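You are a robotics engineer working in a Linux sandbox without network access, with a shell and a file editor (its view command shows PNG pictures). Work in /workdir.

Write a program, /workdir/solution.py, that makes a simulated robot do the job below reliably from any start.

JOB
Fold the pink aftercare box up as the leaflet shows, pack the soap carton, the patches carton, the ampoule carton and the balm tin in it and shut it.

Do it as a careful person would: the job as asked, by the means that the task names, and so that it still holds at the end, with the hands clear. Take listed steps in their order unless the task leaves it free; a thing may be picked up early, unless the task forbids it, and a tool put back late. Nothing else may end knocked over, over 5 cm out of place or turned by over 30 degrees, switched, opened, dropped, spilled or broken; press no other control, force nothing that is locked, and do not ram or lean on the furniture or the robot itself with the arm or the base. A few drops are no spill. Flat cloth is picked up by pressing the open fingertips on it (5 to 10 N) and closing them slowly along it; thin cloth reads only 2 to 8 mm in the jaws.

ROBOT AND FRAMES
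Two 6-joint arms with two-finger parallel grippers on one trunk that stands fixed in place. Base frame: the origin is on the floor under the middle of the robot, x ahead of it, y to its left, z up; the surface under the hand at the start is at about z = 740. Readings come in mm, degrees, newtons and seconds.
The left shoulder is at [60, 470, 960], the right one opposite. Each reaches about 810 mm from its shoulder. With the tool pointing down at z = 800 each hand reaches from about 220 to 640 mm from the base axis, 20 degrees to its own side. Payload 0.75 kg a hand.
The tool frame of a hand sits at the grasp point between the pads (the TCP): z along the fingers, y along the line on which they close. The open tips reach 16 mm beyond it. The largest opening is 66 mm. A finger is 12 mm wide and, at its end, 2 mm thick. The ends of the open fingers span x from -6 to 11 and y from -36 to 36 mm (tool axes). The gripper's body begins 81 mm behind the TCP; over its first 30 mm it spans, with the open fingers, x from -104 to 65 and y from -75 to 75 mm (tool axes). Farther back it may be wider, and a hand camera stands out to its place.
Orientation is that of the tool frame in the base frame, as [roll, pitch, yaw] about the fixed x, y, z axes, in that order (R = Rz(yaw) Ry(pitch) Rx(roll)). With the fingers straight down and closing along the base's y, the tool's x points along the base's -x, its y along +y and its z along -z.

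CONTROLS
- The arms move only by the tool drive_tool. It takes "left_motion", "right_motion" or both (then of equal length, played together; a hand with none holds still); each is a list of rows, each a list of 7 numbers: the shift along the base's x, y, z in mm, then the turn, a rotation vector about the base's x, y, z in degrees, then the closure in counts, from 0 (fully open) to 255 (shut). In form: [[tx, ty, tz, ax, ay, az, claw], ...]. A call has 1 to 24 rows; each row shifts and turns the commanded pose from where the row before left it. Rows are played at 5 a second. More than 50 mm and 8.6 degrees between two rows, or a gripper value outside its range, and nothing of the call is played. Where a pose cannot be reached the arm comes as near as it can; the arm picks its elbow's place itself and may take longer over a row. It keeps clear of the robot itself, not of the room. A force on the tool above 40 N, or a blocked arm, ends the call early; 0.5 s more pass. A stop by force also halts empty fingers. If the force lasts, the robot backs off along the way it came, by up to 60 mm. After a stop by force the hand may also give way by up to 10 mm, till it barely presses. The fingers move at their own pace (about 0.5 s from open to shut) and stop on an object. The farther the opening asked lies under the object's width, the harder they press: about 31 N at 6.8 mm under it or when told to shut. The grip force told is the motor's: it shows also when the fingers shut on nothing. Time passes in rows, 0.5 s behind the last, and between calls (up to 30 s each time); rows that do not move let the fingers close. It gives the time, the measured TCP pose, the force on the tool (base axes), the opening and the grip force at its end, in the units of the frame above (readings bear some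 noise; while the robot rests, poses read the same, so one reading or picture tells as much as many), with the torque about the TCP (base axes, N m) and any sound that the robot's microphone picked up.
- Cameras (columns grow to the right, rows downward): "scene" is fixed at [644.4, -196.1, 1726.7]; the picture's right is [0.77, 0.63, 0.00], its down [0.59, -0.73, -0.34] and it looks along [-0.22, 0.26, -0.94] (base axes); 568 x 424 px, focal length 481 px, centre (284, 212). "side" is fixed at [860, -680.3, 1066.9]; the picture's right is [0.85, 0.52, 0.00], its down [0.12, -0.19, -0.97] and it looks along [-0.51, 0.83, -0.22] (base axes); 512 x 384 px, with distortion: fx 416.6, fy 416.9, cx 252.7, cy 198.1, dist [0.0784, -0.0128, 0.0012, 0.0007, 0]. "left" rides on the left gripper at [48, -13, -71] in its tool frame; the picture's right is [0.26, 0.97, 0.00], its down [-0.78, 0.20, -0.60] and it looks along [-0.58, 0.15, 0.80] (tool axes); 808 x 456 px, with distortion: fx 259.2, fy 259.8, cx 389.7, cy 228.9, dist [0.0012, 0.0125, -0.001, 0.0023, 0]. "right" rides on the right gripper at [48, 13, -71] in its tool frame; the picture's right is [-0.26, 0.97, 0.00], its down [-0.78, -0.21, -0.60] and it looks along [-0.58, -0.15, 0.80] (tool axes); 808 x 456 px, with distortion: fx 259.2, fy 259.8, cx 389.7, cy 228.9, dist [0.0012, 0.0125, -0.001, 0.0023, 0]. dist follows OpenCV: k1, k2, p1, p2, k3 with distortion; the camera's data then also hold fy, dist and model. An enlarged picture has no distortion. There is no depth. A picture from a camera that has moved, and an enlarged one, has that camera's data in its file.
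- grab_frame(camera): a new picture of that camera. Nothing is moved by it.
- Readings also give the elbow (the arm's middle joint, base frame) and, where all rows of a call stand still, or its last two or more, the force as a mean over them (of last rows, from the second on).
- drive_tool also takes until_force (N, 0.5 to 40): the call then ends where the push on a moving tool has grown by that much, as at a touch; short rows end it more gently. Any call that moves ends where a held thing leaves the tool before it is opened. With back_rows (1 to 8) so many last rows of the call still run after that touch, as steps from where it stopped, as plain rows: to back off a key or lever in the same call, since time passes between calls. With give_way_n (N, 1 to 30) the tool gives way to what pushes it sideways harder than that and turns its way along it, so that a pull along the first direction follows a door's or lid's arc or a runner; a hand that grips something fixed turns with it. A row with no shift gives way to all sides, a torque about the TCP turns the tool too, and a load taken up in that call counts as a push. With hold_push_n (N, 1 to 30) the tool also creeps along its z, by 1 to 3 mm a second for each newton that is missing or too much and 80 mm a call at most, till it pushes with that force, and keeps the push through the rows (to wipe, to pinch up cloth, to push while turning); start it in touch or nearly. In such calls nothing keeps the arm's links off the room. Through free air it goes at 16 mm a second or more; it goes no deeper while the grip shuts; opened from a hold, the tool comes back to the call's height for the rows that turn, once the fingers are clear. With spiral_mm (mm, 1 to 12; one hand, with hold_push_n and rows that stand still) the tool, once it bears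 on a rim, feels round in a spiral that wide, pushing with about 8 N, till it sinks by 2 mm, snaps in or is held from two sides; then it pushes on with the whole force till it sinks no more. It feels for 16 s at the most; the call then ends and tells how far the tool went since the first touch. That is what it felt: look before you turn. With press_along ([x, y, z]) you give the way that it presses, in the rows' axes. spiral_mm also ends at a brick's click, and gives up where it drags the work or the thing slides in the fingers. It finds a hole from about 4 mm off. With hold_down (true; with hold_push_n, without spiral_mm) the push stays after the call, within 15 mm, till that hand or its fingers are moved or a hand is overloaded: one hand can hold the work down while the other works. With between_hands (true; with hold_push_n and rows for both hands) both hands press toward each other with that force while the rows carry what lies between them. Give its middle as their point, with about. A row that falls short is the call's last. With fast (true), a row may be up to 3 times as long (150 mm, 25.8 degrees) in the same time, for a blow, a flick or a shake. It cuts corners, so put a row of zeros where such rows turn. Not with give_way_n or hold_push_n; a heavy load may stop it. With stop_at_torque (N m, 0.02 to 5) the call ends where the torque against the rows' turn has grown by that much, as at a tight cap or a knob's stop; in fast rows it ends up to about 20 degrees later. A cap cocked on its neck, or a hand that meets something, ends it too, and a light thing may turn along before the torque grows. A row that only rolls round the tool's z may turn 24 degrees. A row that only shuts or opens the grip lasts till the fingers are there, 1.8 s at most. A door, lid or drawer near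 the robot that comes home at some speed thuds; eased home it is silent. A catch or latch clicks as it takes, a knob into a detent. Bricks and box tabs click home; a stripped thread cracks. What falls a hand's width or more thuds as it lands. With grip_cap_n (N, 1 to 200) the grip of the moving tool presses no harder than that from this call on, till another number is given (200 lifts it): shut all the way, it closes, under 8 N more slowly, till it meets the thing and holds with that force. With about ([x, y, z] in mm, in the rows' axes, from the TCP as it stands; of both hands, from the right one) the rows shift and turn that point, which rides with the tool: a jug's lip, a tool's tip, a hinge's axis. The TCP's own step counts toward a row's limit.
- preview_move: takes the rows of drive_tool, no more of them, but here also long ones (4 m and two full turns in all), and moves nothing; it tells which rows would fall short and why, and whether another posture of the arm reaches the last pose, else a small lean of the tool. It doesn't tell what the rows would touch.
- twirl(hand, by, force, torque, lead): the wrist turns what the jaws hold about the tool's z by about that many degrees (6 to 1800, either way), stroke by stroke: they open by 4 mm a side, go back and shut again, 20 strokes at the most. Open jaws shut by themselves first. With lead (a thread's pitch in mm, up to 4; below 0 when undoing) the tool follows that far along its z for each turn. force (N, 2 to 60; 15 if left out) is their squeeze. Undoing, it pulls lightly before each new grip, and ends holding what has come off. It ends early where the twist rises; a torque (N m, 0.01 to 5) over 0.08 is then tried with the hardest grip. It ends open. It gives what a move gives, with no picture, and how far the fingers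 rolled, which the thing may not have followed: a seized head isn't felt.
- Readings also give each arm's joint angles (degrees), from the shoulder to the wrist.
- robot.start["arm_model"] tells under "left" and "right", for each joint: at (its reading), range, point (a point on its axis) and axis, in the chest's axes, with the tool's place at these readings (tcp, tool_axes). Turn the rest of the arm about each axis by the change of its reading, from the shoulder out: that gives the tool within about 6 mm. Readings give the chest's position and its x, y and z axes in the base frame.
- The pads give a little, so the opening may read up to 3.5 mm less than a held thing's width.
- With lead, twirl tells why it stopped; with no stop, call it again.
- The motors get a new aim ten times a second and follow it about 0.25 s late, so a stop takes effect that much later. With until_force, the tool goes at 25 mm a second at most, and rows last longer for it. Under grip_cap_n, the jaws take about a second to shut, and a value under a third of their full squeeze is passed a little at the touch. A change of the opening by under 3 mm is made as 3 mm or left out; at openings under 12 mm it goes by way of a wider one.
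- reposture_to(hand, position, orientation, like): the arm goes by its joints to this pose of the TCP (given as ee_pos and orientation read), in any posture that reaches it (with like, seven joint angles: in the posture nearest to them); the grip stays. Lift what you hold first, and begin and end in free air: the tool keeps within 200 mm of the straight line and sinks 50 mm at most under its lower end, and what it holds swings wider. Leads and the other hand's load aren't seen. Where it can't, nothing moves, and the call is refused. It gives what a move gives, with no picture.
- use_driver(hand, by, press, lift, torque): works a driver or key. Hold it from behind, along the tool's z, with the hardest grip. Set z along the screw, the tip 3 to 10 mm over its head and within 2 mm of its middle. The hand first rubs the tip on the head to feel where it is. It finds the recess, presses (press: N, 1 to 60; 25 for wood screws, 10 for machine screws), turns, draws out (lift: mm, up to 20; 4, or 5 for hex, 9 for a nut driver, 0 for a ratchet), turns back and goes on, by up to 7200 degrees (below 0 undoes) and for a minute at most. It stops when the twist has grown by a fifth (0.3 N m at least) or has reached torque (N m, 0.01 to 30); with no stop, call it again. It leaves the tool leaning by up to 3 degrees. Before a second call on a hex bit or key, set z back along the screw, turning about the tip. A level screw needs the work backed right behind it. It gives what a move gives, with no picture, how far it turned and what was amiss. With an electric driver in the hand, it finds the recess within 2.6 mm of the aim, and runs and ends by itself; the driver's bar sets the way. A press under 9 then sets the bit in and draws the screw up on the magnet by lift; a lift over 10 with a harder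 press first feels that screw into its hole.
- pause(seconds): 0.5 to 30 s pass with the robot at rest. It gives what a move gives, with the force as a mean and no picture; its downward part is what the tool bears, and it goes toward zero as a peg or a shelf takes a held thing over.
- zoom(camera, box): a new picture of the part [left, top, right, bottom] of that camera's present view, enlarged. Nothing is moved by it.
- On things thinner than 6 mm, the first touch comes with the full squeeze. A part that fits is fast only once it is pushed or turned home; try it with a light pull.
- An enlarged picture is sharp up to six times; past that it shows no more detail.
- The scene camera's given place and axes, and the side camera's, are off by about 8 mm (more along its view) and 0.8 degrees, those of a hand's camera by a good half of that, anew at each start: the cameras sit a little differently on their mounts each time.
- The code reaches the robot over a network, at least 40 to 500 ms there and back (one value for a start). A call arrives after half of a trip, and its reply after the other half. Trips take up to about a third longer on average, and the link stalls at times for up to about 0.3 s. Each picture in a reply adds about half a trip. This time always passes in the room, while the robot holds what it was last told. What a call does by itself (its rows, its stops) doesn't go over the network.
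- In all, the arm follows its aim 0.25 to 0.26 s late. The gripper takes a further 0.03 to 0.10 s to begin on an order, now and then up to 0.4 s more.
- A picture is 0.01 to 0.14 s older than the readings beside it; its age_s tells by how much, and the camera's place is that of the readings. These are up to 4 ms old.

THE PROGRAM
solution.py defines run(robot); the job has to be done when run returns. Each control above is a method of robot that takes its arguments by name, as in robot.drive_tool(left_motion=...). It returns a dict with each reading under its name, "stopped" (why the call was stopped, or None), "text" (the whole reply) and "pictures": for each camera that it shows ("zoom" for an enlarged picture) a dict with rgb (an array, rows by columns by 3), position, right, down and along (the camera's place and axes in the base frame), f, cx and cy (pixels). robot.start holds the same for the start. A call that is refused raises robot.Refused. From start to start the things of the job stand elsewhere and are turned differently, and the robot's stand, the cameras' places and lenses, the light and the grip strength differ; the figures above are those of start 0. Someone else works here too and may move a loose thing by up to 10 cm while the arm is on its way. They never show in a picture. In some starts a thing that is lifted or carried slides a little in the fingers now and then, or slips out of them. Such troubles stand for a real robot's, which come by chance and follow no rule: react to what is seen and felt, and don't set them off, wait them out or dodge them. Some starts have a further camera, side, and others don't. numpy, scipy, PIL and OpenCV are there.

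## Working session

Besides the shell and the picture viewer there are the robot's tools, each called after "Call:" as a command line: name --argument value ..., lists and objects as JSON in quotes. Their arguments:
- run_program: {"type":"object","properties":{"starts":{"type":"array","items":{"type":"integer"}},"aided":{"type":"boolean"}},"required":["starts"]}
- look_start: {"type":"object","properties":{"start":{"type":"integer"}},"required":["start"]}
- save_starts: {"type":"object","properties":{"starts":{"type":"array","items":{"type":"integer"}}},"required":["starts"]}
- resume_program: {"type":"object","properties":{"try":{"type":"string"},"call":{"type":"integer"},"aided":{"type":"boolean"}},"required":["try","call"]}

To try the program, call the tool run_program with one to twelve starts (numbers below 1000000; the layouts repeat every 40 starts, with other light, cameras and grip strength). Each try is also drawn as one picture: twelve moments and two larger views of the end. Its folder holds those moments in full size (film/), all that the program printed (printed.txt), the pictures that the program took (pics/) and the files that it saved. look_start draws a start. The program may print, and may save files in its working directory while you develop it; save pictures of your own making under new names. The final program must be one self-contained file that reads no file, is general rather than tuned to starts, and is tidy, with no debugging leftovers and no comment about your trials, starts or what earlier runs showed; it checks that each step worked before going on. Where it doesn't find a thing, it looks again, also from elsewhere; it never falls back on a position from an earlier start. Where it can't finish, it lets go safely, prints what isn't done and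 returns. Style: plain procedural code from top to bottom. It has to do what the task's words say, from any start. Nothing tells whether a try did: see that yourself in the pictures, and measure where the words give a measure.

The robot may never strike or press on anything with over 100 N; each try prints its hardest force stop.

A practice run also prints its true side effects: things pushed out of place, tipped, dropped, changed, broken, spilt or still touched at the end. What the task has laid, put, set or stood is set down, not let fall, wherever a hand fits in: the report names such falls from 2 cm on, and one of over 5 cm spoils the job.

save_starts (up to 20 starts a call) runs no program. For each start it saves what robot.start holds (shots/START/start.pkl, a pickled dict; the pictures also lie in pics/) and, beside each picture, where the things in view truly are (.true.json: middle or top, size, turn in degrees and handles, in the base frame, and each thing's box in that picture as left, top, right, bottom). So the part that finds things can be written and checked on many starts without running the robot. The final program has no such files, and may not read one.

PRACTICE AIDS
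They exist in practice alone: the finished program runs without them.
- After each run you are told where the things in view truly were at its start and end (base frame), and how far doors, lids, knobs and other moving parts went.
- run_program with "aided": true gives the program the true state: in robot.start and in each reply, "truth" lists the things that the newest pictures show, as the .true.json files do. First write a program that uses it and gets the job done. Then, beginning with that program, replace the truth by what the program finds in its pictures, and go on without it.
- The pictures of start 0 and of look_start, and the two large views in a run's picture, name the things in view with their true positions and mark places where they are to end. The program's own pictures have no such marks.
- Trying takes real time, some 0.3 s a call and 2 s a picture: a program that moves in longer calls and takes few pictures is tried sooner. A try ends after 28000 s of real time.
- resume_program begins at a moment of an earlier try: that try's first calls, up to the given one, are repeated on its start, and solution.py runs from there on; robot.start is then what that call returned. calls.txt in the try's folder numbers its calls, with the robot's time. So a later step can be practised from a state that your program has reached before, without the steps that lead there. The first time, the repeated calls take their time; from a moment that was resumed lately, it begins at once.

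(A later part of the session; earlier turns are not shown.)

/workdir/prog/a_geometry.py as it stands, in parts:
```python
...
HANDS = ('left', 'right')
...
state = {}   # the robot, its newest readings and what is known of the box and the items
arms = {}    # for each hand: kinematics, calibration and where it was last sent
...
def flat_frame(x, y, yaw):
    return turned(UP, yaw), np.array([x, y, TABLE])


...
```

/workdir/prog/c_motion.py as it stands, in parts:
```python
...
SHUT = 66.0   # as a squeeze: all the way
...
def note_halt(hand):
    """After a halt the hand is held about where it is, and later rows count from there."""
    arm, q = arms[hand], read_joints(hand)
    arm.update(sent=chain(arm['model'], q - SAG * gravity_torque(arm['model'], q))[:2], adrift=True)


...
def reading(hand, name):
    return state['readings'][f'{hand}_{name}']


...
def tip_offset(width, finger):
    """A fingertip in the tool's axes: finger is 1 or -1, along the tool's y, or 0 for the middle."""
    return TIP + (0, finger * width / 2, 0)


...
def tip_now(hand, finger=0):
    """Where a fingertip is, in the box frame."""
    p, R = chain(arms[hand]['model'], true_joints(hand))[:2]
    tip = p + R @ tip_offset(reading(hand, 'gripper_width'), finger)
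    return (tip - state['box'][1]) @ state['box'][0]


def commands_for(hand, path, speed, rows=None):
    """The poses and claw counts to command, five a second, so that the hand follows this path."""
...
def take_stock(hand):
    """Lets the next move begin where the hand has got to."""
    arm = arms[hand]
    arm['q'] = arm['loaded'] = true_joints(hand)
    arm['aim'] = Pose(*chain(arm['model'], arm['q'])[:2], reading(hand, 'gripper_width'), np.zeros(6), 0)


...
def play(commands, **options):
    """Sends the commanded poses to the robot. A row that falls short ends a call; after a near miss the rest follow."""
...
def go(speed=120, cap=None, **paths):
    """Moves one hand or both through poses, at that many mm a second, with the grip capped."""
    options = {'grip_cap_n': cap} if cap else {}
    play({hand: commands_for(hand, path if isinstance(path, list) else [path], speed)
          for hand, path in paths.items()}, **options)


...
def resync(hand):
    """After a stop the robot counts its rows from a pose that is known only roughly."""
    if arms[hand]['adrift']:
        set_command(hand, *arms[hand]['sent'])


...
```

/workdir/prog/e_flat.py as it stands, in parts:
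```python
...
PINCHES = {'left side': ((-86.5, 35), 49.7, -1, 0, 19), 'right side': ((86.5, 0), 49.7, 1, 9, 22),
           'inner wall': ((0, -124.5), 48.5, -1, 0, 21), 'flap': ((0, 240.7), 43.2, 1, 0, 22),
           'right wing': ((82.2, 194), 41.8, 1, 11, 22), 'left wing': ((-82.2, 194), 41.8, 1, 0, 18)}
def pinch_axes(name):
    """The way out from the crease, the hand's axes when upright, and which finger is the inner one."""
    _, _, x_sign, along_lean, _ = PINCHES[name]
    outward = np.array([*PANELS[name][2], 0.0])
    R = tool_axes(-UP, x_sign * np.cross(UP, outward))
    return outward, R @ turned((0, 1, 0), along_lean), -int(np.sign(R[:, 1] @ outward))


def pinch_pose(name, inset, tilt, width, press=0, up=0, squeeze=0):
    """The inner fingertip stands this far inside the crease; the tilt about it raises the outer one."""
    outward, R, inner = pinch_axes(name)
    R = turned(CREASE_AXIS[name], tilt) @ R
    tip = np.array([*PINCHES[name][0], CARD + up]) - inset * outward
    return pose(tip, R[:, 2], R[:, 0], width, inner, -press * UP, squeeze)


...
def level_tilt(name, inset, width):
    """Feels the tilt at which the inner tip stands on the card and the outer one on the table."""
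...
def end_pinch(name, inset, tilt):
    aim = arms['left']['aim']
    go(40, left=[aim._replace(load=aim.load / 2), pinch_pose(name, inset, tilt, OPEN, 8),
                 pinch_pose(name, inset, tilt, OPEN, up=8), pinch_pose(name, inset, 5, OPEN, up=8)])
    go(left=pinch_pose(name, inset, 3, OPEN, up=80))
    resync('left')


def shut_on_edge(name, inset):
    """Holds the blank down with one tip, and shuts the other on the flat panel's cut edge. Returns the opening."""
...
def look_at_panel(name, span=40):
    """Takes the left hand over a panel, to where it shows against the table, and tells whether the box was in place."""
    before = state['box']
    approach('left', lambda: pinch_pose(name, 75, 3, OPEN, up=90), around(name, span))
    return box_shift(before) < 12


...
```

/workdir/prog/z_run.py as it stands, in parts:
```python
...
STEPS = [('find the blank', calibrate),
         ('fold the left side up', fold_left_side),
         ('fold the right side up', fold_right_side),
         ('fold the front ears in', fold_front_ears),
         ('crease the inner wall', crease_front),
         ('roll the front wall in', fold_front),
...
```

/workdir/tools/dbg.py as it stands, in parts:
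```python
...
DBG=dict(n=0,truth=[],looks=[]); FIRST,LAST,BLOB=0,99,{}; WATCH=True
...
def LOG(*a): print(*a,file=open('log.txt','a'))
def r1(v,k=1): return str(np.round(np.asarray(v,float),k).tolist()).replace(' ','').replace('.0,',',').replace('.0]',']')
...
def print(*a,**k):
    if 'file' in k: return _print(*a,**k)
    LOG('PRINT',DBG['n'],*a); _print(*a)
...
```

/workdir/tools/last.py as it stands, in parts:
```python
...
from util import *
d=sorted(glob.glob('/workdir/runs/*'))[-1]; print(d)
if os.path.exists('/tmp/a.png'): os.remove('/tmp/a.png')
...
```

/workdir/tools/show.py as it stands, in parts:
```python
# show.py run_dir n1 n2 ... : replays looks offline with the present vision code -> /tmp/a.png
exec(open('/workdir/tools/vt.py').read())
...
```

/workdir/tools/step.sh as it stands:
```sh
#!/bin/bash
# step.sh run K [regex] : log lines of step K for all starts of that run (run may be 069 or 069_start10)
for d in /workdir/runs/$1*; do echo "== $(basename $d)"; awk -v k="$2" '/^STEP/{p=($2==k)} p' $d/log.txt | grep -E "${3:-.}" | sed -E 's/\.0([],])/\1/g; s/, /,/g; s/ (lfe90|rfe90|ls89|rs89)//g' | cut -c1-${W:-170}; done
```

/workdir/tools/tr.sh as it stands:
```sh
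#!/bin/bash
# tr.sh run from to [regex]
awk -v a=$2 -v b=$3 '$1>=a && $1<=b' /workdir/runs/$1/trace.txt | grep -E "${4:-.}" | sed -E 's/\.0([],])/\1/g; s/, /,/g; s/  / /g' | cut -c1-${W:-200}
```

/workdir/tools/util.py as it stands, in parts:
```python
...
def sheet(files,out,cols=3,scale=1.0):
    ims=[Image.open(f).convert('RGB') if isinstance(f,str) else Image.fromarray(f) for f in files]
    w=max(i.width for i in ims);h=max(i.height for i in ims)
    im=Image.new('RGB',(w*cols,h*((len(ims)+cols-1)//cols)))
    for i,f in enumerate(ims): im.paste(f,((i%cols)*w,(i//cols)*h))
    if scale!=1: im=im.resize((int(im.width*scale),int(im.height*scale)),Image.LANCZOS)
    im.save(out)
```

```bash
cd /workdir && for d in runs/081_start3[3-9] runs/081_start43; do grep "raise_back l" $d/log.txt | grep -oE "bw=\S+ lid=\S+" | tr '\n' '|'; echo; done; W=150 tools/tr.sh 081_start42 642 649; W=150 tools/tr.sh 081_start43 641 648; tools/step.sh 081_start35 2 | cut -c1-120 | head -48
```

```text
bw=2(-1) lid=-1(nan)|bw=25(26) lid=1(nan)|bw=42(42) lid=2(nan)|
bw=2(-1) lid=-1(nan)|bw=27(26) lid=-0(nan)|bw=44(43) lid=1(nan)|
bw=2(-1) lid=-2(nan)|bw=25(25) lid=-0(nan)|bw=44(43) lid=2(nan)|
bw=2(-1) lid=-1(nan)|bw=26(25) lid=-0(nan)|bw=44(42) lid=-0(nan)|

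bw=4(-1) lid=-3(nan)|bw=27(25) lid=-1(nan)|bw=47(44) lid=-0(nan)|
bw=1(-1) lid=-1(nan)|bw=26(24) lid=-1(nan)|bw=43(42) lid=2(nan)|
bw=1(-2) lid=-1(nan)|bw=26(25) lid=-1(nan)|bw=43(43) lid=1(nan)|
642 travel l [-1,292.1,81.1] off [-1,0.6,-1.2] F [-5,-1,1] w 30.7/30 g 0.2
643 lift_lid l [-3,253.5,20.7] off [-3,-0.2,-2.7] F [1,1,2] w 30.7/30 g 0.0
644 lift_lid l [-3.1,249.9,19.7] off [-3.1,-3.8,-3.7] F [2,-1,1] w 2.1/3 g 16.9
645 lift_lid l [-2,133.8,171.2] off [-1.9,2.8,-2.1] F [-8,6,-2] w 2.2/3 g 17.8
646 lift_lid l [-2,133.6,171.4] off [-1.8,2.6,-1.9] F [-8,6,-1] w 2.2/3 g 17.1 r [30.6,-62,11.9] off [-1.2,-3.3,-3.1] F [-1,-2,13] w 8.5/9 g 21.9
648 lift_lid l [-1,216.3,111.3] off [-1.1,-0.3,-2.2] F [2,-0,2] w 2.2/3 g 17.1
649 lift_lid l [-0.2,219.6,173.4] off [-0.3,0.1,-0] F [-1,-0,-4] w 30.2/30 g 0.1
641 travel l [0.9,290.8,76.9] off [0.9,0.4,-2.7] F [-6,-3,1] w 29.7/30 g 0.1
642 lift_lid l [-1.7,254.1,19] off [-1.7,0.8,-1.2] F [2,1,3] w 29.7/30 g 0.1
643 lift_lid l [-2.1,252,18.1] off [-2,-1.3,-2.1] F [1,1,2] w 2.1/3 g 17.3
644 lift_lid l [-0.1,134.9,173.5] off [-0,4.6,0.5] F [-8,5,1] w 2.4/3 g 16.9
645 lift_lid l [0.1,134.7,173.8] off [0.2,4.4,0.8] F [-8,6,1] w 2.1/3 g 16.8 r [18.9,-75,10.5] off [1.3,-4.3,-4.5] F [1,-2,14] w 9.0/9 g 15.4
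647 lift_lid l [-0,217.2,112.2] off [-0.1,1.4,-1.3] F [2,1,3] w 2.1/3 g 15.9
648 lift_lid l [-0.6,217.7,175.3] off [-0.6,1,1.8] F [-0,0,-4] w 30.3/30 g 0.1
== 081_start35
STEP 2 fold the right side up call 132 t 271
 look 135 slide_blank l   106/1.00/1.2 [395,169,-34] err [-1,-6,0] nudge 0.0 
   slide_blank 140 ->  
 look 143 arrange l   105/1.00/1.3 [364,167,-32] err [-1,-6,-0] nudge 0.1 
 look 148 fold_flat l   120/1.00/2.0 [365,168,-32] err [-0,-5,0] nudge 0.0 rs=0(0) rfe=-0(0) rbe=1(0)
   shut_on_edge 153 right side 7 -> 59.5 
   catch_edge 157 right side 7 ->  
 look 160 fold_flat l   122/1.00/2.1 [373,166,-32] err [-1,-4,-0] nudge 0.0 rs=0(0) rfe=-0(0) rbe=1(1)
   shut_on_edge 165 right side 7 -> 59.8 
   catch_edge 169 right side 7 ->  
 look 172 fold_flat l   123/1.00/2.0 [381,160,-32] err [-1,-6,-0] nudge 0.0 rs=0(0) rfe=-0(0) rbe=1(1)
   shut_on_edge 177 right side 7 -> 58.8 
   catch_edge 181 right side 7 ->  
 look 186 slide_blank l   110/1.00/1.2 [386,157,-32] err [-1,-6,-0] nudge 0.1 
   slide_blank 191 ->  
 look 194 arrange l   109/1.00/1.2 [372,164,-31] err [-1,-5,0] nudge 0.1 
 look 197 slide_blank l   107/1.00/1.3 [372,163,-31] err [-1,-6,0] nudge 0.1 
   slide_blank 202 ->  
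 look 205 arrange l   106/1.00/1.3 [365,165,-31] err [-1,-6,-0] nudge 0.1 
 look 210 fold_flat l   122/1.00/1.9 [365,166,-31] err [-1,-5,0] nudge 0.0 rs=2(1) rfe=-0(0) rbe=1(1)
   shut_on_edge 215 right side 7 -> 60.2 
   catch_edge 219 right side 7 ->  
 look 222 fold_flat l   119/1.00/2.1 [371,164,-31] err [-1,-5,0] nudge 0.1 rs=1(1) rfe=-0(0) rbe=1(1)
   shut_on_edge 227 right side 7 -> 60.2 
   catch_edge 231 right side 7 ->  
 look 234 fold_flat l   119/1.00/2.0 [378,160,-31] err [-1,-6,0] nudge 0.0 rs=2(2) rfe=-0(-0) rbe=1(1)
   shut_on_edge 239 right side 7 -> 58.1 
   catch_edge 243 right side 7 ->  
 look 248 slide_blank l   108/1.00/1.3 [379,160,-30] err [-1,-6,-0] nudge 0.0 
   slide_blank 253 ->  
 look 256 arrange l   107/1.00/1.3 [366,166,-31] err [-1,-6,-1] nudge 0.1 
 look 261 fold_flat l   122/1.00/1.9 [366,167,-31] err [-1,-5,-1] nudge 0.0 rs=2(2) rfe=0(-0) rbe=1(1)
   shut_on_edge 266 right side 7 -> 55.8 
   catch_edge 270 right side 7 ->  
 look 273 fold_flat l   121/1.00/2.0 [363,167,-29] err [-1,-6,-0] nudge 0.0 rs=5(4) rfe=-0(-0) rbe=1(1)
   shut_on_edge 278 right side 7 -> 53.0 
   ~ catch_edge 281 rs54 ls81 [353,176,-27,0]
   catch_edge 283 right side 7 ->  
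 look 286 fold_flat l   110/1.00/1.1 [353,171,-27] err [0,-5,-0] nudge 0.0 rs=29(28) rfe=0(-0) rbe=-0(1)
   ~ bend_panel 295 rs72 ls81 [339,182,-25,0]
   bend_panel 297 right side 14.5 103.9 ->  
 look 300 fold_flat l   103/0.99/2.6 [337,178,-26] err [-0,-5,0] nudge 0.0 rs=40(41) rfe=1(-0) rbe=-0(1)
 look 304 slide_blank l   111/1.00/1.2 [337,178,-26] err [0,-5,0] nudge 0.0 
   slide_blank 309 ->  
 look 312 arrange l   98/1.00/1.6 [349,169,-29] err [-0,-7,-0] nudge 0.0 
 look 315 slide_blank l   107/1.00/1.2 [348,170,-29] err [-1,-6,-0] nudge 0.1 
   slide_blank 320 ->  
```

```bash
cd /workdir && W=110 tools/tr.sh 081_start35 149 157; W=110 tools/tr.sh 081_start35 274 296; tools/step.sh 081 2 "shut_on|fold_flat|bend_panel [0-9]+ r" | sed -E 's/ look [0-9]+ fold_flat l +[a-z]* *\S+ (\S+) err.*rs=(\S+).*/\1 \2/; s/ +shut_on_edge ([0-9]+) right side 7 -> /C\1:/; s/ +bend_panel ([0-9]+) right side /B\1:/; s/ ->//' | grep -v "~" | tr '\n' ' ' | sed 's/==/\n/g'
```

```text
149 level_tilt l [109.1,2.7,13.3] off [-2.1,2.7,1.1] F [1,1,2] w 65.6/64 g 0.0
150 level_tilt l [108.7,3.4,4.8] off [-2.5,3.4,0.6] F [1,-0,18] w 66.0/64 g 0.5
151 level_tilt l [110,2.8,4.3] off [-1.1,2.8,0.3] F [-11,3,14] w 64.6/64 g 0.0
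152 shut_on_edge l [109.4,2.4,1.8] off [-1.7,2.4,0.7] F [4,-0,16] w 64.9/64 g 0.0
153 shut_on_edge l [108.4,2.3,3.8] off [0.6,2.4,0.9] F [9,-0,14] w 59.5/57 g 12.6
154 catch_edge l [82.3,4.6,3.7] off [-13.8,4.5,-17.4] F [2,-0,6] w 0.0/52 g 20.7
155 catch_edge l [98.5,-0,29.7] off [1.6,-0.1,2.9] F [1,0,-4] w 0.0/52 g 20.7
156 end_pinch l [111.6,-0.9,14.5] off [-0.8,-0.9,1.1] F [-9,2,2] w 65.6/66 g 0.0
157 end_pinch l [110.2,-0.1,85.4] off [-2.2,-0.1,1.2] F [1,-0,-3] w 65.6/66 g 0.2
274 level_tilt l [107.2,3.1,14] off [-4,3,1.8] F [1,0,2] w 66.0/64 g 0.0
275 level_tilt l [106.1,3,4.6] off [-5,3,0.4] F [5,-1,17] w 66.0/64 g 0.0
276 level_tilt l [107.2,2.4,4.8] off [-3.9,2.4,0.8] F [-10,3,13] w 65.3/64 g 0.0
277 shut_on_edge l [106.4,2.4,1.8] off [-4.7,2.4,0.4] F [7,-2,14] w 65.3/64 g 0.0
278 shut_on_edge l [105.4,3,4.5] off [-2.5,3.1,1.2] F [11,-1,13] w 53.0/57 g 9.4
279 catch_edge l [91.2,4.5,22.3] off [-5.4,4.5,0.8] F [1,-0,18] w 45.9/52 g 11.7
280 catch_edge l [91.3,4.5,22.3] off [-5.4,4.4,0.8] F [2,-0,18] w 45.9/52 g 11.4 r [189.4,-413,245.7] off [2.2
282 end_pinch l [108.9,1.2,16.1] off [-3.6,1.2,2.7] F [-8,2,2] w 66.0/66 g 0.0
283 end_pinch l [108.5,1.3,85.8] off [-4,1.3,1.6] F [-0,0,-4] w 66.0/66 g 0.1
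284 travel l [38.7,3.5,94.7] off [-5.7,3.4,0.4] F [1,0,3] w 66.0/66 g 0.0
285 look l [38.1,3.9,93.5] off [-6.3,3.8,-0.8] F [2,1,2] w 66.0/66 g 0.0 r [189.5,-413.1,245.7] off [2.2,-5.2,
287 bend_panel l [100.5,2.4,13.3] off [-4.5,2.3,0.4] F [1,0,2] w 66.0/66 g 0.1
288 bend_panel l [105,0.6,4.2] off [-3.6,0.7,0.5] F [-5,2,22] w 65.6/66 g 0.1
289 bend_panel l [98,1.8,4.4] off [-2.9,1.9,1] F [11,-3,13] w 55.8/57 g 6.7
290 bend_panel l [86.1,3.6,16.2] off [-6,3.6,0.3] F [8,-1,12] w 44.9/49 g 3.5
291 bend_panel l [83.5,4.6,18.6] off [-4.1,4.5,1.4] F [8,1,20] w 41.5/43 g 7.2
292 bend_panel l [83.4,4.6,18.6] off [-2.1,4.5,3.4] F [8,0,22] w 41.5/37 g 7.1
293 bend_panel l [83.4,4.7,18.5] off [-3.7,4.5,1.8] F [4,-0,16] w 41.5/42 g 5.3
294 bend_panel l [83.4,4.7,18.5] off [-3.7,4.5,1.8] F [4,1,17] w 41.5/42 g 4.9 r [186,-417.9,245.7] off [2.1,-
296 end_pinch l [101.8,0.5,15.1] off [-3.3,0.5,1.7] F [-7,2,1] w 66.0/66 g 0.0

 081_start33 [365,167,-31] 0(0) C183:56.8  [368,169,-31] 4(4) C195:59.6  [363,170,-30] 28(27) B214:14.1 103.2   [354,175,-30] 41(43) B228:20.4 115.9   [354,174,-30] 69(69) B241:35.8 144.7   [351,175,-30] 82(82) 
 081_start34 [366,163,-32] -0(0) C142:57.3  [371,168,-31] 4(4) C154:56.3  [366,170,-30] 26(27) B173:13.5 101.9   [357,172,-29] 37(39) B187:18.3 111.6   [355,174,-30] 61(63) B201:34.2 143.4   [353,175,-30] 81(82) 
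 081_start35 [365,168,-32] 0(0) C153:59.5  [373,166,-32] 0(0) C165:59.8  [381,160,-32] 0(0) C177:58.8  [365,166,-31] 2(1) C215:60.2  [371,164,-31] 1(1) C227:60.2  [378,160,-31] 2(2) C239:58.1  [366,167,-31] 2(2) C266:55.8  [363,167,-29] 5(4) C278:53.0  [353,171,-27] 29(28) B297:14.5 103.9   [337,178,-26] 40(41) [355,170,-31] 40(40) B339:20.1 115.1   [351,173,-30] 68(69) B356:35.8 144.7   [353,172,-32] 82(82) 
 081_start36 [364,166,-31] -0(0) C133:59.2  [371,167,-31] 0(0) C145:57.4  [375,167,-31] 0(0) C157:59.6  [379,167,-30] 1(1) C169:59.6  [368,164,-31] 0(0) C196:59.6  [374,161,-31] 1(1) C208:59.6  [378,159,-31] 2(2) C220:57.7  [363,166,-31] 2(2) C258:61.8  [366,168,-30] 3(3) C270:62.2  [367,171,-29] 4(4) C282:64.4  [372,168,-29] 9(9) C294:51.4  [359,171,-26] 31(32) [359,171,-26] 35(32) B325:17.2 109.4   [343,178,-25] 58(59) [352,170,-28] 59(58) B355:32.6 140.3    look 358 fold_flat l FAILED wide 39/0.33/3.6 [352,170,-28] err [23,-13,2] nudge 0.0 rs=113(72) rfe=-46(-0) rbe=-46(1) [336,182,-29] 72(72) [351,169,-29] 71(72) B427:35.8 144.7   [345,173,-30] 83(83) 
 081_start37 [369,165,-31] 0(0) C163:57.4  [374,165,-31] 1(0) C175:57.7  [379,164,-31] 1(0) C187:57.0  [369,164,-31] 1(1) C214:56.6  [373,164,-31] 1(1) C226:56.2  [377,164,-31] 3(3) C238:57.0  [377,166,-30] 4(4) C250:54.4  [372,167,-28] 28(27) B270:14.3 103.6   [361,173,-27] 41(40) B284:20.6 116.1   [358,173,-27] 68(68) B300:35.8 144.7   [352,175,-27] 82(82) 
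 081_start38 [365,166,-32] 1(0) C156:58.6  [373,165,-32] 3(2) C168:59.1  [372,166,-32] 10(10) C180:57.1  [368,167,-30] 36(33) B199:17.7 110.4   [362,169,-30] 61(60) B213:33.6 142.2   [358,170,-30] 82(82) 
 081_start39 [369,170,-31] 0(0) C141:59.8  [376,168,-31] 1(1) C153:59.5  [383,166,-31] 1(1) C165:60.6  [368,165,-31] 2(2) C192:58.8  [374,165,-31] 2(2) C204:59.0  [379,164,-31] 2(2) C216:59.8  [367,164,-30] 5(5) C243:60.3  [366,168,-29] 7(8) C255:53.3  [359,170,-27] 31(31) B274:15.5 105.9   [353,170,-26] 57(57) B289:31.2 137.5   [348,172,-26] 81(81) B303:35.8 144.7   [344,174,-26] 83(83) 
 081_start40 [366,165,-32] -0(0) C162:59.4  [373,164,-31] 2(2) C174:58.0  [379,163,-30] 5(4) C186:50.8  [371,166,-30] 30(29) B220:14.8 104.5   [360,171,-28] 39(40) B235:19.5 114.0   [359,171,-28] 68(68) B252:35.8 144.7   [356,173,-29] 82(82) 
 081_start42 [367,165,-33] 0(0) C149:58.1  [374,163,-32] 0(0) C161:58.4  [378,161,-32] 1(1) C173:58.2  [370,164,-30] 2(2) C211:58.3  [374,165,-30] 3(2) C223:59.6  [377,167,-29] 5(5) C235:58.9  [369,170,-28] 27(27) B254:13.9 102.7   [356,174,-26] 39(40) [357,173,-26] 40(40) B271:19.8 114.6   [354,174,-26] 66(66) B290:35.8 144.7   [349,176,-26] 79(78) 
 081_start43 [368,167,-32] 0(0) C143:57.3  [369,170,-32] 3(3) C155:51.0  [362,172,-30] 27(27) B177:13.7 102.4   [351,178,-29] 38(39) [351,178,-29] 39(39) B195:19.6 114.1   [349,178,-29] 66(67) B212:35.8 144.7   [353,170,-31] 80(80) 
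```

```bash
cd /workdir && cat > tools/catches.py <<'E'
import sys,glob,re
for d in sorted(glob.glob('/workdir/runs/'+sys.argv[1]+'*')):
    o={}
    for l in open(d+'/log.txt'):
        m=re.match(r'\s+(catch_edge|bend_panel) \d+ ([a-z ]+?) -?\d',l)
        if m: o[m[2]]=o.get(m[2],'')+m[1][0]
    print(d.split('/')[-1],' '.join(f"{''.join(w[0] for w in k.split())}:{v}" for k,v in o.items()))
E
python tools/catches.py 081; python tools/catches.py 074; python tools/catches.py 069; W=110 tools/tr.sh 081_start35 60 130 "level_tilt|shut_on|catch" | head -8;  W=110 tools/tr.sh 081_start43 139 157 "level_tilt|shut_on|catch"
```

```text
081_start33 ls:cbbb rs:ccbbb iw:ccccbb rw:cccbb lw:cbb f:cb
081_start34 ls:cbbb rs:ccbbb iw:cbb rw:cbbb lw:cbb f:cb
081_start35 ls:cbbb rs:ccccccccbbb iw:cbb rw:cbbb lw:cbb f:cb
081_start36 ls:cbbb rs:cccccccccccbbb iw:ccb rw:cbbb lw:cbb f:cb
081_start37 ls:cbbbb rs:cccccccbbb iw:cccbb rw:cbbb lw:cc
081_start38 ls:cbbb rs:cccbb iw:cbb rw:cccccbb lw:cbb f:cb
081_start39 ls:cbbb rs:ccccccccbbb iw:cbb rw:cbbb lw:cbb f:cb
081_start40 ls:cbbb rs:cccbbb iw:cb
081_start42 ls:cbbb rs:ccccccbbb iw:cbb rw:cbbb lw:cbb f:cb
081_start43 ls:cbbb rs:ccbbb iw:cbb rw:cbbb lw:cbb f:cb
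074_start20 ls:cbbb rs:ccbbb iw:cccbb rw:ccbb lw:cbb f:cb
074_start21 ls:cbbb rs:ccbbb iw:ccb rw:cccbb lw:cbb f:cb
074_start23 ls:cbbbb rs:ccbbb iw:cbb rw:ccbb lw:cbbb f:cb
074_start24 ls:cbbb rs:ccbbbb
074_start25 ls:cbbb rs:ccccbb iw:ccb rw:ccb
074_start26 ls:cbbb rs:cccbbb iw:ccbb rw:ccbbb lw:cbb f:cb
074_start27 ls:cbbb rs:ccbb iw:ccbb rw:cccccccbbb lw:cbbb f:cb
074_start28 ls:cbbb rs:cccbb iw:ccb rw:cccccccb lw:cbb f:cb
074_start29 ls:ccbbb rs:cccbb iw:ccbb rw:ccbb lw:cbb f:cb
074_start30 ls:cbbb rs:ccccbbb iw:cbb rw:ccbb lw:cbb f:cb
074_start31 ls:cbbb rs:cccbb iw:cbb rw:cccbb lw:cbbb f:cb
074_start32 ls:cbbb rs:cccbb iw:cccccbb rw:ccbb lw:cbb f:cb
069_start10 ls:cbbb rs:ccbbb iw:ccbb rw:ccbb lw:cbb f:cb
069_start14 ls:cbbbb rs:ccccbb iw:ccbb rw:cccbb lw:cbb f:ccb
069_start15 ls:cbbb rs:ccbbb iw:ccb rw:ccbb lw:cbb f:ccccb
069_start16 ls:cbbbb rs:ccbbb iw:cccbb rw:ccbbb lw:cbb f:cb
069_start18 ls:cbbb rs:ccbbb iw:ccbb rw:ccc
069_start19 ls:cbbb rs:ccbbb iw:ccb rw:ccbb lw:cbb f:cb
60 level_tilt l [-111.7,35.3,12.5] off [-0.4,0.3,0.3] F [-4,0,1] w 66.0/64 g 0.1
61 level_tilt l [-110.5,35.2,4.4] off [0.7,0.2,0.3] F [4,0,19] w 66.0/64 g 0.1
62 level_tilt l [-115.2,35.7,3.9] off [-3.9,0.7,-0] F [6,1,4] w 65.3/64 g 0.0
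63 shut_on_edge l [-114.6,35.7,1.7] off [-3.2,0.7,0.7] F [-9,1,28] w 64.9/64 g 0.1
64 shut_on_edge l [-111,35.4,3.6] off [-3,0.4,0.7] F [-9,1,28] w 57.8/57 g 12.5
65 catch_edge l [-103.4,34.4,23] off [-6.3,-0.6,0.9] F [-15,0,21] w 47.3/52 g 11.8
66 catch_edge l [-102.5,34.2,23.1] off [-5.4,-0.8,1] F [-11,-0,21] w 47.3/52 g 11.3 r [226.6,-400.5,243] off [
139 level_tilt l [112.2,-0.4,13.4] off [0.9,-0.4,1.2] F [2,0,2] w 66.0/64 g 0.0
140 level_tilt l [110.8,0.2,4.9] off [-0.5,0.1,0.7] F [6,0,17] w 66.0/64 g 0.1
141 level_tilt l [111.4,-0.3,4.7] off [0.3,-0.3,0.8] F [-11,2,13] w 65.4/64 g 0.1
142 shut_on_edge l [111.1,-0.8,2.1] off [-0.1,-0.7,0.9] F [7,-1,15] w 65.4/64 g 0.0
143 shut_on_edge l [108.3,-0.7,4.1] off [0.5,-0.6,1] F [11,-1,15] w 57.3/57 g 12.4
144 catch_edge l [82.7,3.6,3.8] off [-13.4,3.5,-17.2] F [2,0,2] w 0.0/52 g 17.9
145 catch_edge l [98.6,-0.4,30] off [1.7,-0.5,3.1] F [-2,1,-3] w 0.0/52 g 18.5
151 level_tilt l [111.3,-0.5,12.7] off [-0,-0.5,0.6] F [1,-1,2] w 66.0/64 g 0.2
152 level_tilt l [110.7,0.1,4.5] off [-0.6,0.1,0.4] F [-2,1,18] w 65.4/64 g 0.0
153 level_tilt l [111.8,-0.3,4.3] off [0.7,-0.3,0.4] F [-11,3,12] w 65.4/64 g 0.1
154 shut_on_edge l [111.2,-0.6,1.6] off [-0.1,-0.5,0.4] F [8,-1,14] w 65.4/64 g 0.0
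155 shut_on_edge l [109.2,-0.5,4.1] off [1.2,-0.4,1] F [12,-2,12] w 51.0/57 g 8.4
156 catch_edge l [94.3,-1.1,22.4] off [-2.4,-1.1,0.8] F [-0,-0,18] w 45.9/52 g 12.5
157 catch_edge l [94.4,-1.1,22.4] off [-2.3,-1.1,0.8] F [1,-1,18] w 45.9/52 g 12.9 r [203,-405.5,244.3] off [0
```

```bash
cd /workdir && cat tools/build.py exp/two.py; ls exp; cat exp/catch*.py 2>/dev/null | head -60; grep -n "approach(\|find_box(\|look(" prog/h_items.py prog/i_pack.py
```

```text
# usage: build.py [final] [last=N] [from=runs/X/st_K.pkl] [nowatch] [extra.py ...] -> solution.py
import sys,glob,zlib,base64,pickle
src=''.join(open(f).read() for f in sorted(glob.glob('/workdir/prog/[a-z]_*.py'))); A=sys.argv[1:]
if 'final' not in A:
    src+='\n'+open('/workdir/tools/dbg.py').read()
    for a in A:
        if a.startswith('last='): src+='LAST=%s\n'%a[5:]
        elif a=='nowatch': src+='WATCH=False\n'
        elif a.startswith('from='): b=open(a[5:],'rb').read(); s=pickle.loads(b); src+='BLOB[%r]=%r\n'%(tuple(s[5]['left_ee_pos']+s[5]['right_ee_pos']),base64.b64encode(zlib.compress(b))); print(a,'resume at call',s[1])
        else: src+=open(a).read()
open('/workdir/solution.py','w').write(src)
exec(compile(src,'solution.py','exec'),{})
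TRIES=3
cal.py
caldata.pkl
catch.py
e1.py
e2.py
e3.py
e4.py
e5.py
e6.py
front.py
itemdata.py
j_shut_A.txt
peekroll.py
peekshut.py
push_lid_old.txt
two.py
TRIES=1
_go=go
def go(speed=120,cap=None,**paths):
    if sys._getframe(1).f_code.co_name=='shut_on_edge' and cap: cap=CAP
    _go(speed,cap,**paths)
CAP=15
PINCHES={k:(*v[:4],{26:22}.get(v[4],16)) for k,v in PINCHES.items()}
def catch_edge(name, inset):
    span = PINCHES[name][1] + inset
    shut_on_edge(name, inset)
    play({'left': commands_for('left', [pinch_pose(name, inset, 24, span - 1, PINCHES[name][4], squeeze=SHUT)], 100, rows=9)
          + commands_for('left', [pinch_pose(name, inset, 48, span - 3, 14, squeeze=SHUT)], 100, rows=7)})
    if reading('left', 'gripper_width') > span - 20:
        wait(4)
    LOG('caught',reading('left', 'gripper_width'))
    end_pinch(name, inset, 48)
def test():
    for name,inset in (('right wing',5),('right side',7),('left wing',5),('flap',7)):
        if name=='right side': arrange(365, 158, -32, 22)
        look_at_panel(name)
        catch_edge(name,inset); look_at_panel(name)
STEPS[2]=('test',test); LAST=2
prog/i_pack.py:158:    approach('right', lambda: grip_pose(name, (state['box'][0], in_base(state['box'], over)), 80))
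```

```bash
cd /workdir && cat > exp/c0.py <<'E'
TRIES=1
def snap(finger):
    R,t=arms['left']['mount']; d=(tip_offset(reading('left','gripper_width'),finger)-t)@R; c=DBG['cams']['left']
    u,v=c['f']*d[0]/d[2]+c['cx'],c['f']*d[1]/d[2]+c['cy']
    state['robot'].zoom(camera='left',box=[int(u-70),int(v-40),int(u+70),int(v+40)]); T=DBG['truth']
    LOG('  snap',DBG['n'],{k:round(v,1) for k,v in T.items() if k.endswith('side')},T.get('box',{}).get('centre'),'inner',r1(tip_now('left',-finger)),'outer',r1(tip_now('left',finger)))
def begin(name='right side'):
    state['readings']=state['robot'].start
    for h in HANDS: note_halt(h); take_stock(h); resync(h)
    state['box']=flat_frame(365,167,-31); look_at_panel(name)
def test():
    name,inset='right side',7; begin(); outer=-pinch_axes(name)[2]; span=56.7
    shut_on_edge(name,inset); snap(outer)
    for tilt in (8,12,16,20,24):
        go(left=pinch_pose(name,inset,tilt,span-1,22,squeeze=SHUT)); snap(outer)
        if reading('left','gripper_width')<30: break
STEPS[2]=('test',lambda: test()); LAST=2
E
python tools/build.py from=runs/081_start35/st_2.pkl exp/c0.py; sed -n '145,150p' runs/081_start35/calls.txt
```

```text
from=runs/081_start35/st_2.pkl resume at call 132
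145 306.1 s drive_tool
146 307.3 s drive_tool
147 308.5 s pause
148 308.7 s grab_frame
149 311.4 s drive_tool
150 313.7 s drive_tool
```

Call:
resume_program --try "081_start35" --call 147 --aided true

```text
start 35: the program ran to its end; ended at 328 s after 16 calls; force stops 0; side effects: care box is still touched; picture: runs/082_start35/film.png
truly, at the start (base frame, mm): pink aftercare box middle [353.0, 86.0, 741.0], turned -52.0 degrees; soap carton middle [457.0, -83.0, 758.0], turned -50.0 degrees; pink aftercare box inside top [355.0, 87.0, 743.0], turned -52.0 degrees; patches carton middle [605.0, -88.0, 757.0], turned -50.0 degrees; ampoule carton middle [541.0, -12.0, 757.0], turned -50.0 degrees; balm tin middle [521.0, -159.0, 757.0], turned -50.0 degrees; pink aftercare box right front ear middle [350.0, -60.0, 741.0], turned to -0.0 degrees (shut 90.0, open 0.0); aftercare board middle [531.0, -86.0, 744.0], turned -50.0 degrees; pink aftercare box right side middle [423.0, -2.0, 741.0], turned to -0.0 degrees (shut 90.0, open 0.0); pink aftercare box front wall middle [281.0, 28.0, 741.0], turned to -0.0 degrees (shut 90.0, open 0.0); pink aftercare box left side middle [284.0, 174.0, 741.0], turned to -0.0 degrees (shut 90.0, open 0.0); pink aftercare box back wall middle [426.0, 143.0, 741.0], turned to -0.0 degrees (shut 90.0, open 0.0); pink aftercare box wall top middle [258.0, 11.0, 741.0], turned to -0.0 degrees (shut 90.0, open 0.0); pink aftercare box left front ear middle [211.0, 116.0, 741.0], turned to -0.0 degrees (shut 90.0, open 0.0); pink aftercare box left back ear middle [356.0, 230.0, 741.0], turned to 0.0 degrees (shut 90.0, open 0.0); pink aftercare box inner wall middle [236.0, -7.0, 741.0], turned to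 -0.0 degrees (shut 90.0, open 0.0)
truly, at the end (base frame, mm): pink aftercare box middle [373.0, 166.0, 741.0], turned -31.0 degrees; soap carton middle [457.0, -83.0, 758.0], turned -50.0 degrees; pink aftercare box inside top [374.0, 168.0, 743.0], turned -31.0 degrees; patches carton middle [605.0, -88.0, 757.0], turned -50.0 degrees; ampoule carton middle [541.0, -12.0, 757.0], turned -50.0 degrees; balm tin middle [521.0, -159.0, 757.0], turned -50.0 degrees; pink aftercare box right side middle [469.0, 108.0, 742.0], turned to 0.1 degrees (shut 90.0, open 0.0); pink aftercare box right front ear middle [421.0, 29.0, 742.0], turned to 0.0 degrees (shut 90.0, open 0.0); pink aftercare box right back ear middle [517.0, 186.0, 742.0], turned to 0.0 degrees (shut 90.0, open 0.0); pink aftercare box front wall middle [325.0, 87.0, 742.0], turned to 0.0 degrees (shut 90.0, open 0.0); pink aftercare box back wall middle [421.0, 245.0, 742.0], turned to 0.0 degrees (shut 90.0, open 0.0); pink aftercare box wall top middle [310.0, 63.0, 742.0], turned to 0.2 degrees (shut 90.0, open 0.0); pink aftercare box inner wall middle [295.0, 39.0, 742.0], turned to -0.0 degrees (shut 90.0, open 0.0); pink aftercare box left side middle [296.0, 213.0, 767.0], turned to 81.8 degrees (shut 90.0, open 0.0); pink aftercare box right lid wing middle [554.0, 269.0, 742.0], turned to 0.1 degrees (shut 90.0, open 0.0); pink aftercare box left front ear middle [248.0, 134.0, 767.0], turned to 0.1 degrees (shut 90.0, open 0.0)
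truly, parts that move: pink aftercare box right front ear turns from 90 (shut) to 0 (open) degrees: -0 at the start, -0 to -0 on the way, 0 at the end; pink aftercare box right side turns from 90 (shut) to 0 (open) degrees: -0 at the start, -0 to 12.7 on the way, 0.1 at the end; pink aftercare box front wall turns from 90 (shut) to 0 (open) degrees: -0 at the start, -0 to 0.1 on the way, 0 at the end; pink aftercare box left side turns from 90 (shut) to 0 (open) degrees: -0 at the start, -0 to 139.1 on the way, 81.8 at the end; pink aftercare box back wall turns from 90 (shut) to 0 (open) degrees: -0 at the start, -0 to -0 on the way, 0 at the end; pink aftercare box wall top turns from 90 (shut) to 0 (open) degrees: -0 at the start, -0 to 0.3 on the way, 0.2 at the end; pink aftercare box left front ear turns from 90 (shut) to 0 (open) degrees: -0 at the start, -9.3 to 0.1 on the way, 0.1 at the end; pink aftercare box left back ear turns from 90 (shut) to 0 (open) degrees: 0 at the start, -9.3 to 0.1 on the way, 0.1 at the end
```

```bash
cd /workdir && d=$(ls -d runs/* | tail -1); cat $d/log.txt | cut -c1-200; cut -c1-110 $d/trace.txt | tail -12
```

```text
STEP 2 test call 132 t 271
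 look 137 begin l   122/1.00/2.0 [364,168,-32] err [-1,-5,0] nudge 0.0 rs=0(0) rfe=-0(0) rbe=1(0)
   shut_on_edge 142 right side 7 -> 60.5 
  snap 143 {'right side': 4.5, 'left side': 81.9} [367.0, 172.0, 741.0] inner [77.5,1.5,2.9] outer [138,2.6,4.5]
  snap 145 {'right side': 12.7, 'left side': 81.9} [367.0, 172.0, 741.0] inner [77.4,1.6,3.1] outer [137,2.7,11.7]
  snap 147 {'right side': 0.1, 'left side': 81.9} [370.0, 169.0, 741.0] inner [82.1,1.3,2.9] outer [111.5,1.9,8.5]
END call 147 t 328
   ~ end 148 ls82 [372,167,-31,0]
133 begin  l [19.3,-16.6,95.1] off [-0.1,0.4,0.1] F [1,0,-2] w 65.6/66 g 0.0 r [191.6,-415.5,244.8] off [-0.7,
134 begin  l [19.4,-16.5,95.1] off [-0.1,0.4,0.1] F [1,-0,-1] w 65.6/66 g 0.1 r [191.5,-415.7,244.8] off [-0.1
135 travel  l [43.9,0.4,94.7] off [-0.5,0.4,0.4] F [-5,2,2] w 65.6/66 g 0.0
136 look  l [44.2,0.5,94.8] off [-0.2,0.4,0.5] F [-6,1,1] w 65.6/66 g 0.0 r [195.9,-406.2,244.8] off [-0.1,-0.
138 level_tilt  l [109.4,2.4,11.2] off [-1.8,2.4,-1] F [1,1,2] w 65.6/64 g 0.1
139 level_tilt  l [108.1,2.9,4.7] off [-3.1,2.8,0.5] F [-2,2,18] w 66.0/64 g 0.2
140 level_tilt  l [109.7,1.9,4.4] off [-1.3,1.9,0.5] F [-10,2,13] w 64.6/64 g 0.0
141 shut_on_edge  l [109.1,1.8,1.5] off [-2.1,1.8,0.3] F [4,-1,17] w 64.6/64 g 0.1
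142 shut_on_edge  l [107.7,2.1,3.7] off [-0.1,2.1,0.6] F [8,0,14] w 60.5/57 g 12.2
144 test  l [107.2,2.2,7.4] off [0.2,2.2,1.1] F [9,-0,14] w 60.2/56 g 11.2
146 test  l [96.8,1.6,5.7] off [-9.5,1.5,-2.5] F [-5,1,18] w 29.9/56 g 1.9
```

```bash
cd /workdir && cat > tools/lastpics.py <<'E'
import sys,glob,cv2,numpy as np
sys.path.insert(0,'/workdir/tools'); import util
d=sorted(glob.glob('/workdir/runs/*'))[-1] if len(sys.argv)<3 else '/workdir/runs/'+sys.argv[2]
fs=sorted((f for f in glob.glob(d+'/pics/*zoom*.png')),key=lambda f:int(f.split('/')[-1].split('_')[0]))[-int(sys.argv[1]):]
ims=[]
for f in fs:
    im=cv2.imread(f)[:,:,::-1].copy(); im=cv2.resize(im,(600,int(600*im.shape[0]/im.shape[1]))); cv2.putText(im,f.split('/')[-1][:4],(5,20),0,.7,(255,0,0),2); ims.append(im)
util.sheet(ims,'/tmp/a.png',2,1.0)
E
python tools/lastpics.py 4
```

```text
(no output)
```

View /tmp/a.png

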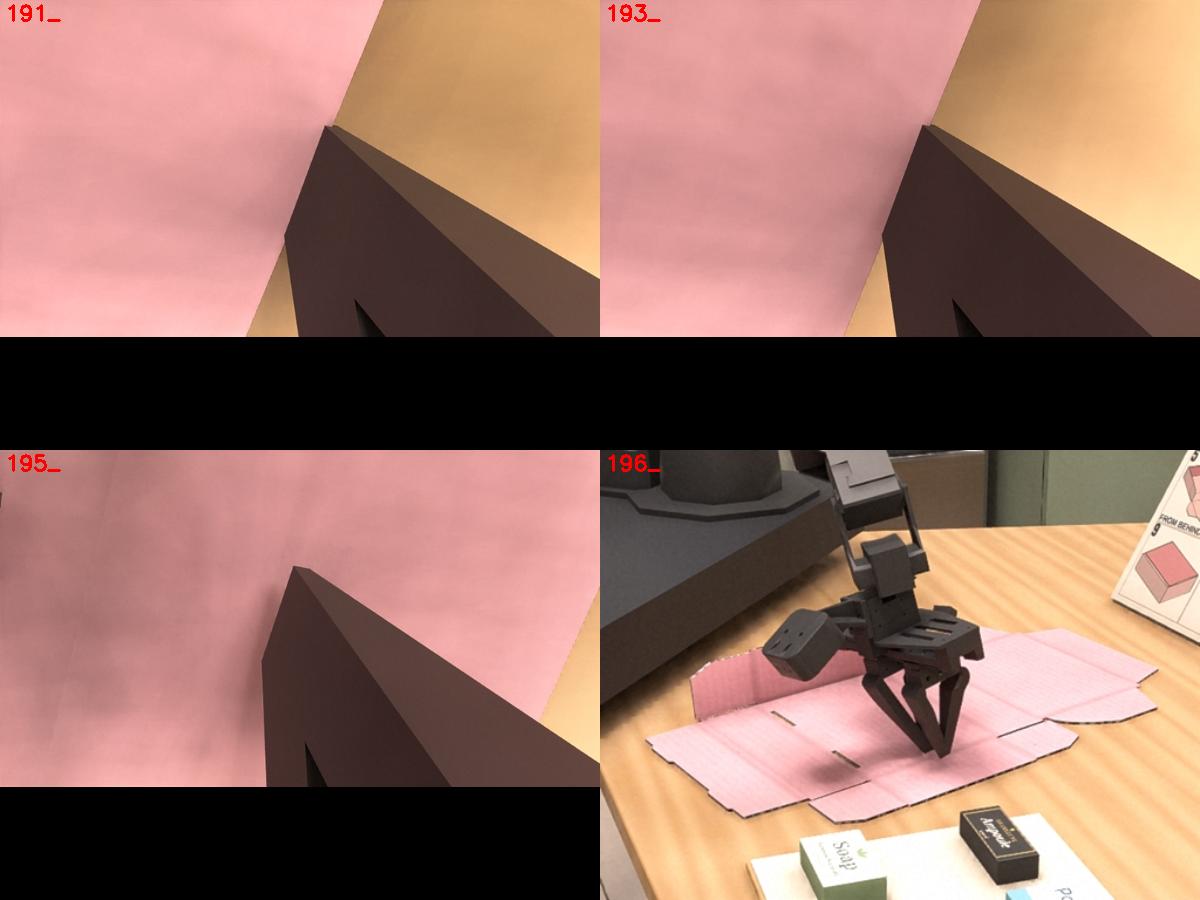

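```bash
cd /workdir && cat > exp/c1.py <<'E'
def inward(p,name,H):
    f=-H*(state['box'][0]@pinch_axes(name)[0]); off=p.R@tip_offset(p.width,pinch_axes(name)[2])
    return p._replace(load=p.load+np.r_[f,np.cross(off,f)]/1000)
def catch2(name,inset,cap,P,H,rows):
    length=PINCHES[name][1]; span=length+inset; width=min(65,span+7)
    tilt=level_tilt(name,inset,width)+0.4
    go(20,left=pinch_pose(name,inset,tilt,width,P))
    go(100,cap=cap,left=[inward(pinch_pose(name,inset,tilt+more,span,P,squeeze=SHUT),name,H*more/3.5) for more in (0,0,*np.linspace(0,3.5,7))])
    play({'left':commands_for('left',[inward(pinch_pose(name,inset,24,span-1,P,squeeze=SHUT),name,H)],100,rows=rows)})
    snap(-pinch_axes(name)[2])
    if reading('left','gripper_width')<30: go(left=pinch_pose(name,inset,24,span,up=5,squeeze=SHUT))
    end_pinch(name,inset,24)
def test():
    begin(); catch2('right side',7,*V); look_at_panel('right side'); look_at_panel('right wing'); catch2('right wing',5,*V)
E
echo "V=(20,24,0,7)" > /tmp/v.py; python tools/build.py nowatch from=runs/081_start35/st_2.pkl exp/c0.py exp/c1.py /tmp/v.py
cat > tools/l.sh <<'E'
d=$(ls -d /workdir/runs/* | tail -1); grep -E "${1:-snap|PRINT|TEXT}" $d/log.txt | cut -c1-${W:-170}; [ -n "$2" ] && grep -E "$2" $d/trace.txt | cut -c1-110; true
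E
chmod +x tools/l.sh
```

```text
from=runs/081_start35/st_2.pkl resume at call 132
```

Call:
resume_program --try "081_start35" --call 147 --aided true

```text
start 35: the program ran to its end; ended at 361 s after 30 calls; force stops 0; side effects: none; picture: runs/083_start35/film.png
truly, at the start (base frame, mm): pink aftercare box middle [353.0, 86.0, 741.0], turned -52.0 degrees; soap carton middle [457.0, -83.0, 758.0], turned -50.0 degrees; pink aftercare box inside top [355.0, 87.0, 743.0], turned -52.0 degrees; patches carton middle [605.0, -88.0, 757.0], turned -50.0 degrees; ampoule carton middle [541.0, -12.0, 757.0], turned -50.0 degrees; balm tin middle [521.0, -159.0, 757.0], turned -50.0 degrees; pink aftercare box right front ear middle [350.0, -60.0, 741.0], turned to -0.0 degrees (shut 90.0, open 0.0); aftercare board middle [531.0, -86.0, 744.0], turned -50.0 degrees; pink aftercare box right side middle [423.0, -2.0, 741.0], turned to -0.0 degrees (shut 90.0, open 0.0); pink aftercare box front wall middle [281.0, 28.0, 741.0], turned to -0.0 degrees (shut 90.0, open 0.0); pink aftercare box left side middle [284.0, 174.0, 741.0], turned to -0.0 degrees (shut 90.0, open 0.0); pink aftercare box back wall middle [426.0, 143.0, 741.0], turned to -0.0 degrees (shut 90.0, open 0.0); pink aftercare box wall top middle [258.0, 11.0, 741.0], turned to -0.0 degrees (shut 90.0, open 0.0); pink aftercare box left front ear middle [211.0, 116.0, 741.0], turned to -0.0 degrees (shut 90.0, open 0.0); pink aftercare box left back ear middle [356.0, 230.0, 741.0], turned to 0.0 degrees (shut 90.0, open 0.0); pink aftercare box inner wall middle [236.0, -7.0, 741.0], turned to -0.0 degrees (shut 90.0, open 0.0)
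truly, at the end (base frame, mm): pink aftercare box middle [352.0, 181.0, 742.0], turned -31.0 degrees; soap carton middle [457.0, -83.0, 758.0], turned -50.0 degrees; pink aftercare box inside top [353.0, 183.0, 743.0], turned -31.0 degrees; patches carton middle [605.0, -88.0, 757.0], turned -50.0 degrees; ampoule carton middle [541.0, -12.0, 757.0], turned -50.0 degrees; balm tin middle [521.0, -159.0, 757.0], turned -50.0 degrees; pink aftercare box right lid wing middle [532.0, 286.0, 744.0], turned to 6.4 degrees (shut 90.0, open 0.0); pink aftercare box right back ear middle [495.0, 202.0, 742.0], turned to 1.0 degrees (shut 90.0, open 0.0); pink aftercare box lid middle [444.0, 335.0, 741.0], turned to 0.0 degrees (shut 90.0, open 0.0); pink aftercare box lid flap middle [486.0, 406.0, 742.0], turned to 0.1 degrees (shut 90.0, open 0.0); pink aftercare box back wall middle [399.0, 260.0, 742.0], turned to -0.0 degrees (shut 90.0, open 0.0); pink aftercare box right side middle [448.0, 124.0, 742.0], turned to 0.5 degrees (shut 90.0, open 0.0); pink aftercare box left back ear middle [322.0, 306.0, 767.0], turned to 0.1 degrees (shut 90.0, open 0.0); pink aftercare box left lid wing middle [359.0, 389.0, 742.0], turned to 0.1 degrees (shut 90.0, open 0.0); box leaflet middle [710.0, 481.0, 873.0], turned -42.0 degrees; pink aftercare box left side middle [275.0, 227.0, 767.0], turned to 81.5 degrees (shut 90.0, open 0.0)
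truly, parts that move: pink aftercare box right front ear turns from 90 (shut) to 0 (open) degrees: -0 at the start, -0 to 1.1 on the way, 1.1 at the end; pink aftercare box right side turns from 90 (shut) to 0 (open) degrees: -0 at the start, -0 to 0.5 on the way, 0.5 at the end; pink aftercare box front wall turns from 90 (shut) to 0 (open) degrees: -0 at the start, -0 to -0 on the way, 0 at the end; pink aftercare box left side turns from 90 (shut) to 0 (open) degrees: -0 at the start, -0 to 82 on the way, 81.5 at the end; pink aftercare box back wall turns from 90 (shut) to 0 (open) degrees: -0 at the start, -0.1 to -0 on the way, -0 at the end; pink aftercare box wall top turns from 90 (shut) to 0 (open) degrees: -0 at the start, -0 to 0.2 on the way, 0.2 at the end; pink aftercare box left front ear turns from 90 (shut) to 0 (open) degrees: -0 at the start, -0 to 0.1 on the way, 0.1 at the end; pink aftercare box left back ear turns from 90 (shut) to 0 (open) degrees: 0 at the start, 0 to 0.1 on the way, 0.1 at the end
```

```bash
cd /workdir && tools/l.sh "snap|PRINT|TEXT" catch2; echo "V=(13,22,7,7)" > /tmp/v.py; python tools/build.py nowatch from=runs/081_start35/st_2.pkl exp/c0.py exp/c1.py /tmp/v.py
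```

```text
  snap 144 {'right side': -0.0, 'left side': 81.6} [362.0, 176.0, 741.0] inner [96.6,1.6,2.9] outer [96.6,1.6,2.9]
  snap 160 {'right side': 0.0, 'left side': 81.6} [360.0, 175.0, 742.0] inner [82,191.6,6.7] outer [114.3,192.3,21.2]
141 catch2  l [109.9,1.5,1.6] off [-1.3,1.6,0.4] F [6,-1,18] w 64.9/64 g 0.1
142 catch2  l [103.1,1.5,3] off [-4.5,1.5,-0] F [1,1,18] w 14.6/57 g 5.0
143 catch2  l [96.6,1.6,2.9] off [-7.8,1.7,-10.6] F [9,-1,8] w 0.0/56 g 12.4
145 catch2  l [106.3,0.6,20.6] off [0.8,0.6,1.5] F [0,1,-4] w 0.0/57 g 12.0
157 catch2  l [103.3,192.4,2.5] off [-0.6,-1.3,1.2] F [7,3,18] w 54.1/54 g 0.0
158 catch2  l [102.5,192.2,4.9] off [1.8,-1.7,2] F [10,1,15] w 35.4/47 g 18.5
159 catch2  l [98.1,191.9,14] off [0.1,-2,2.2] F [10,2,16] w 35.4/46 g 18.0
from=runs/081_start35/st_2.pkl resume at call 132
```

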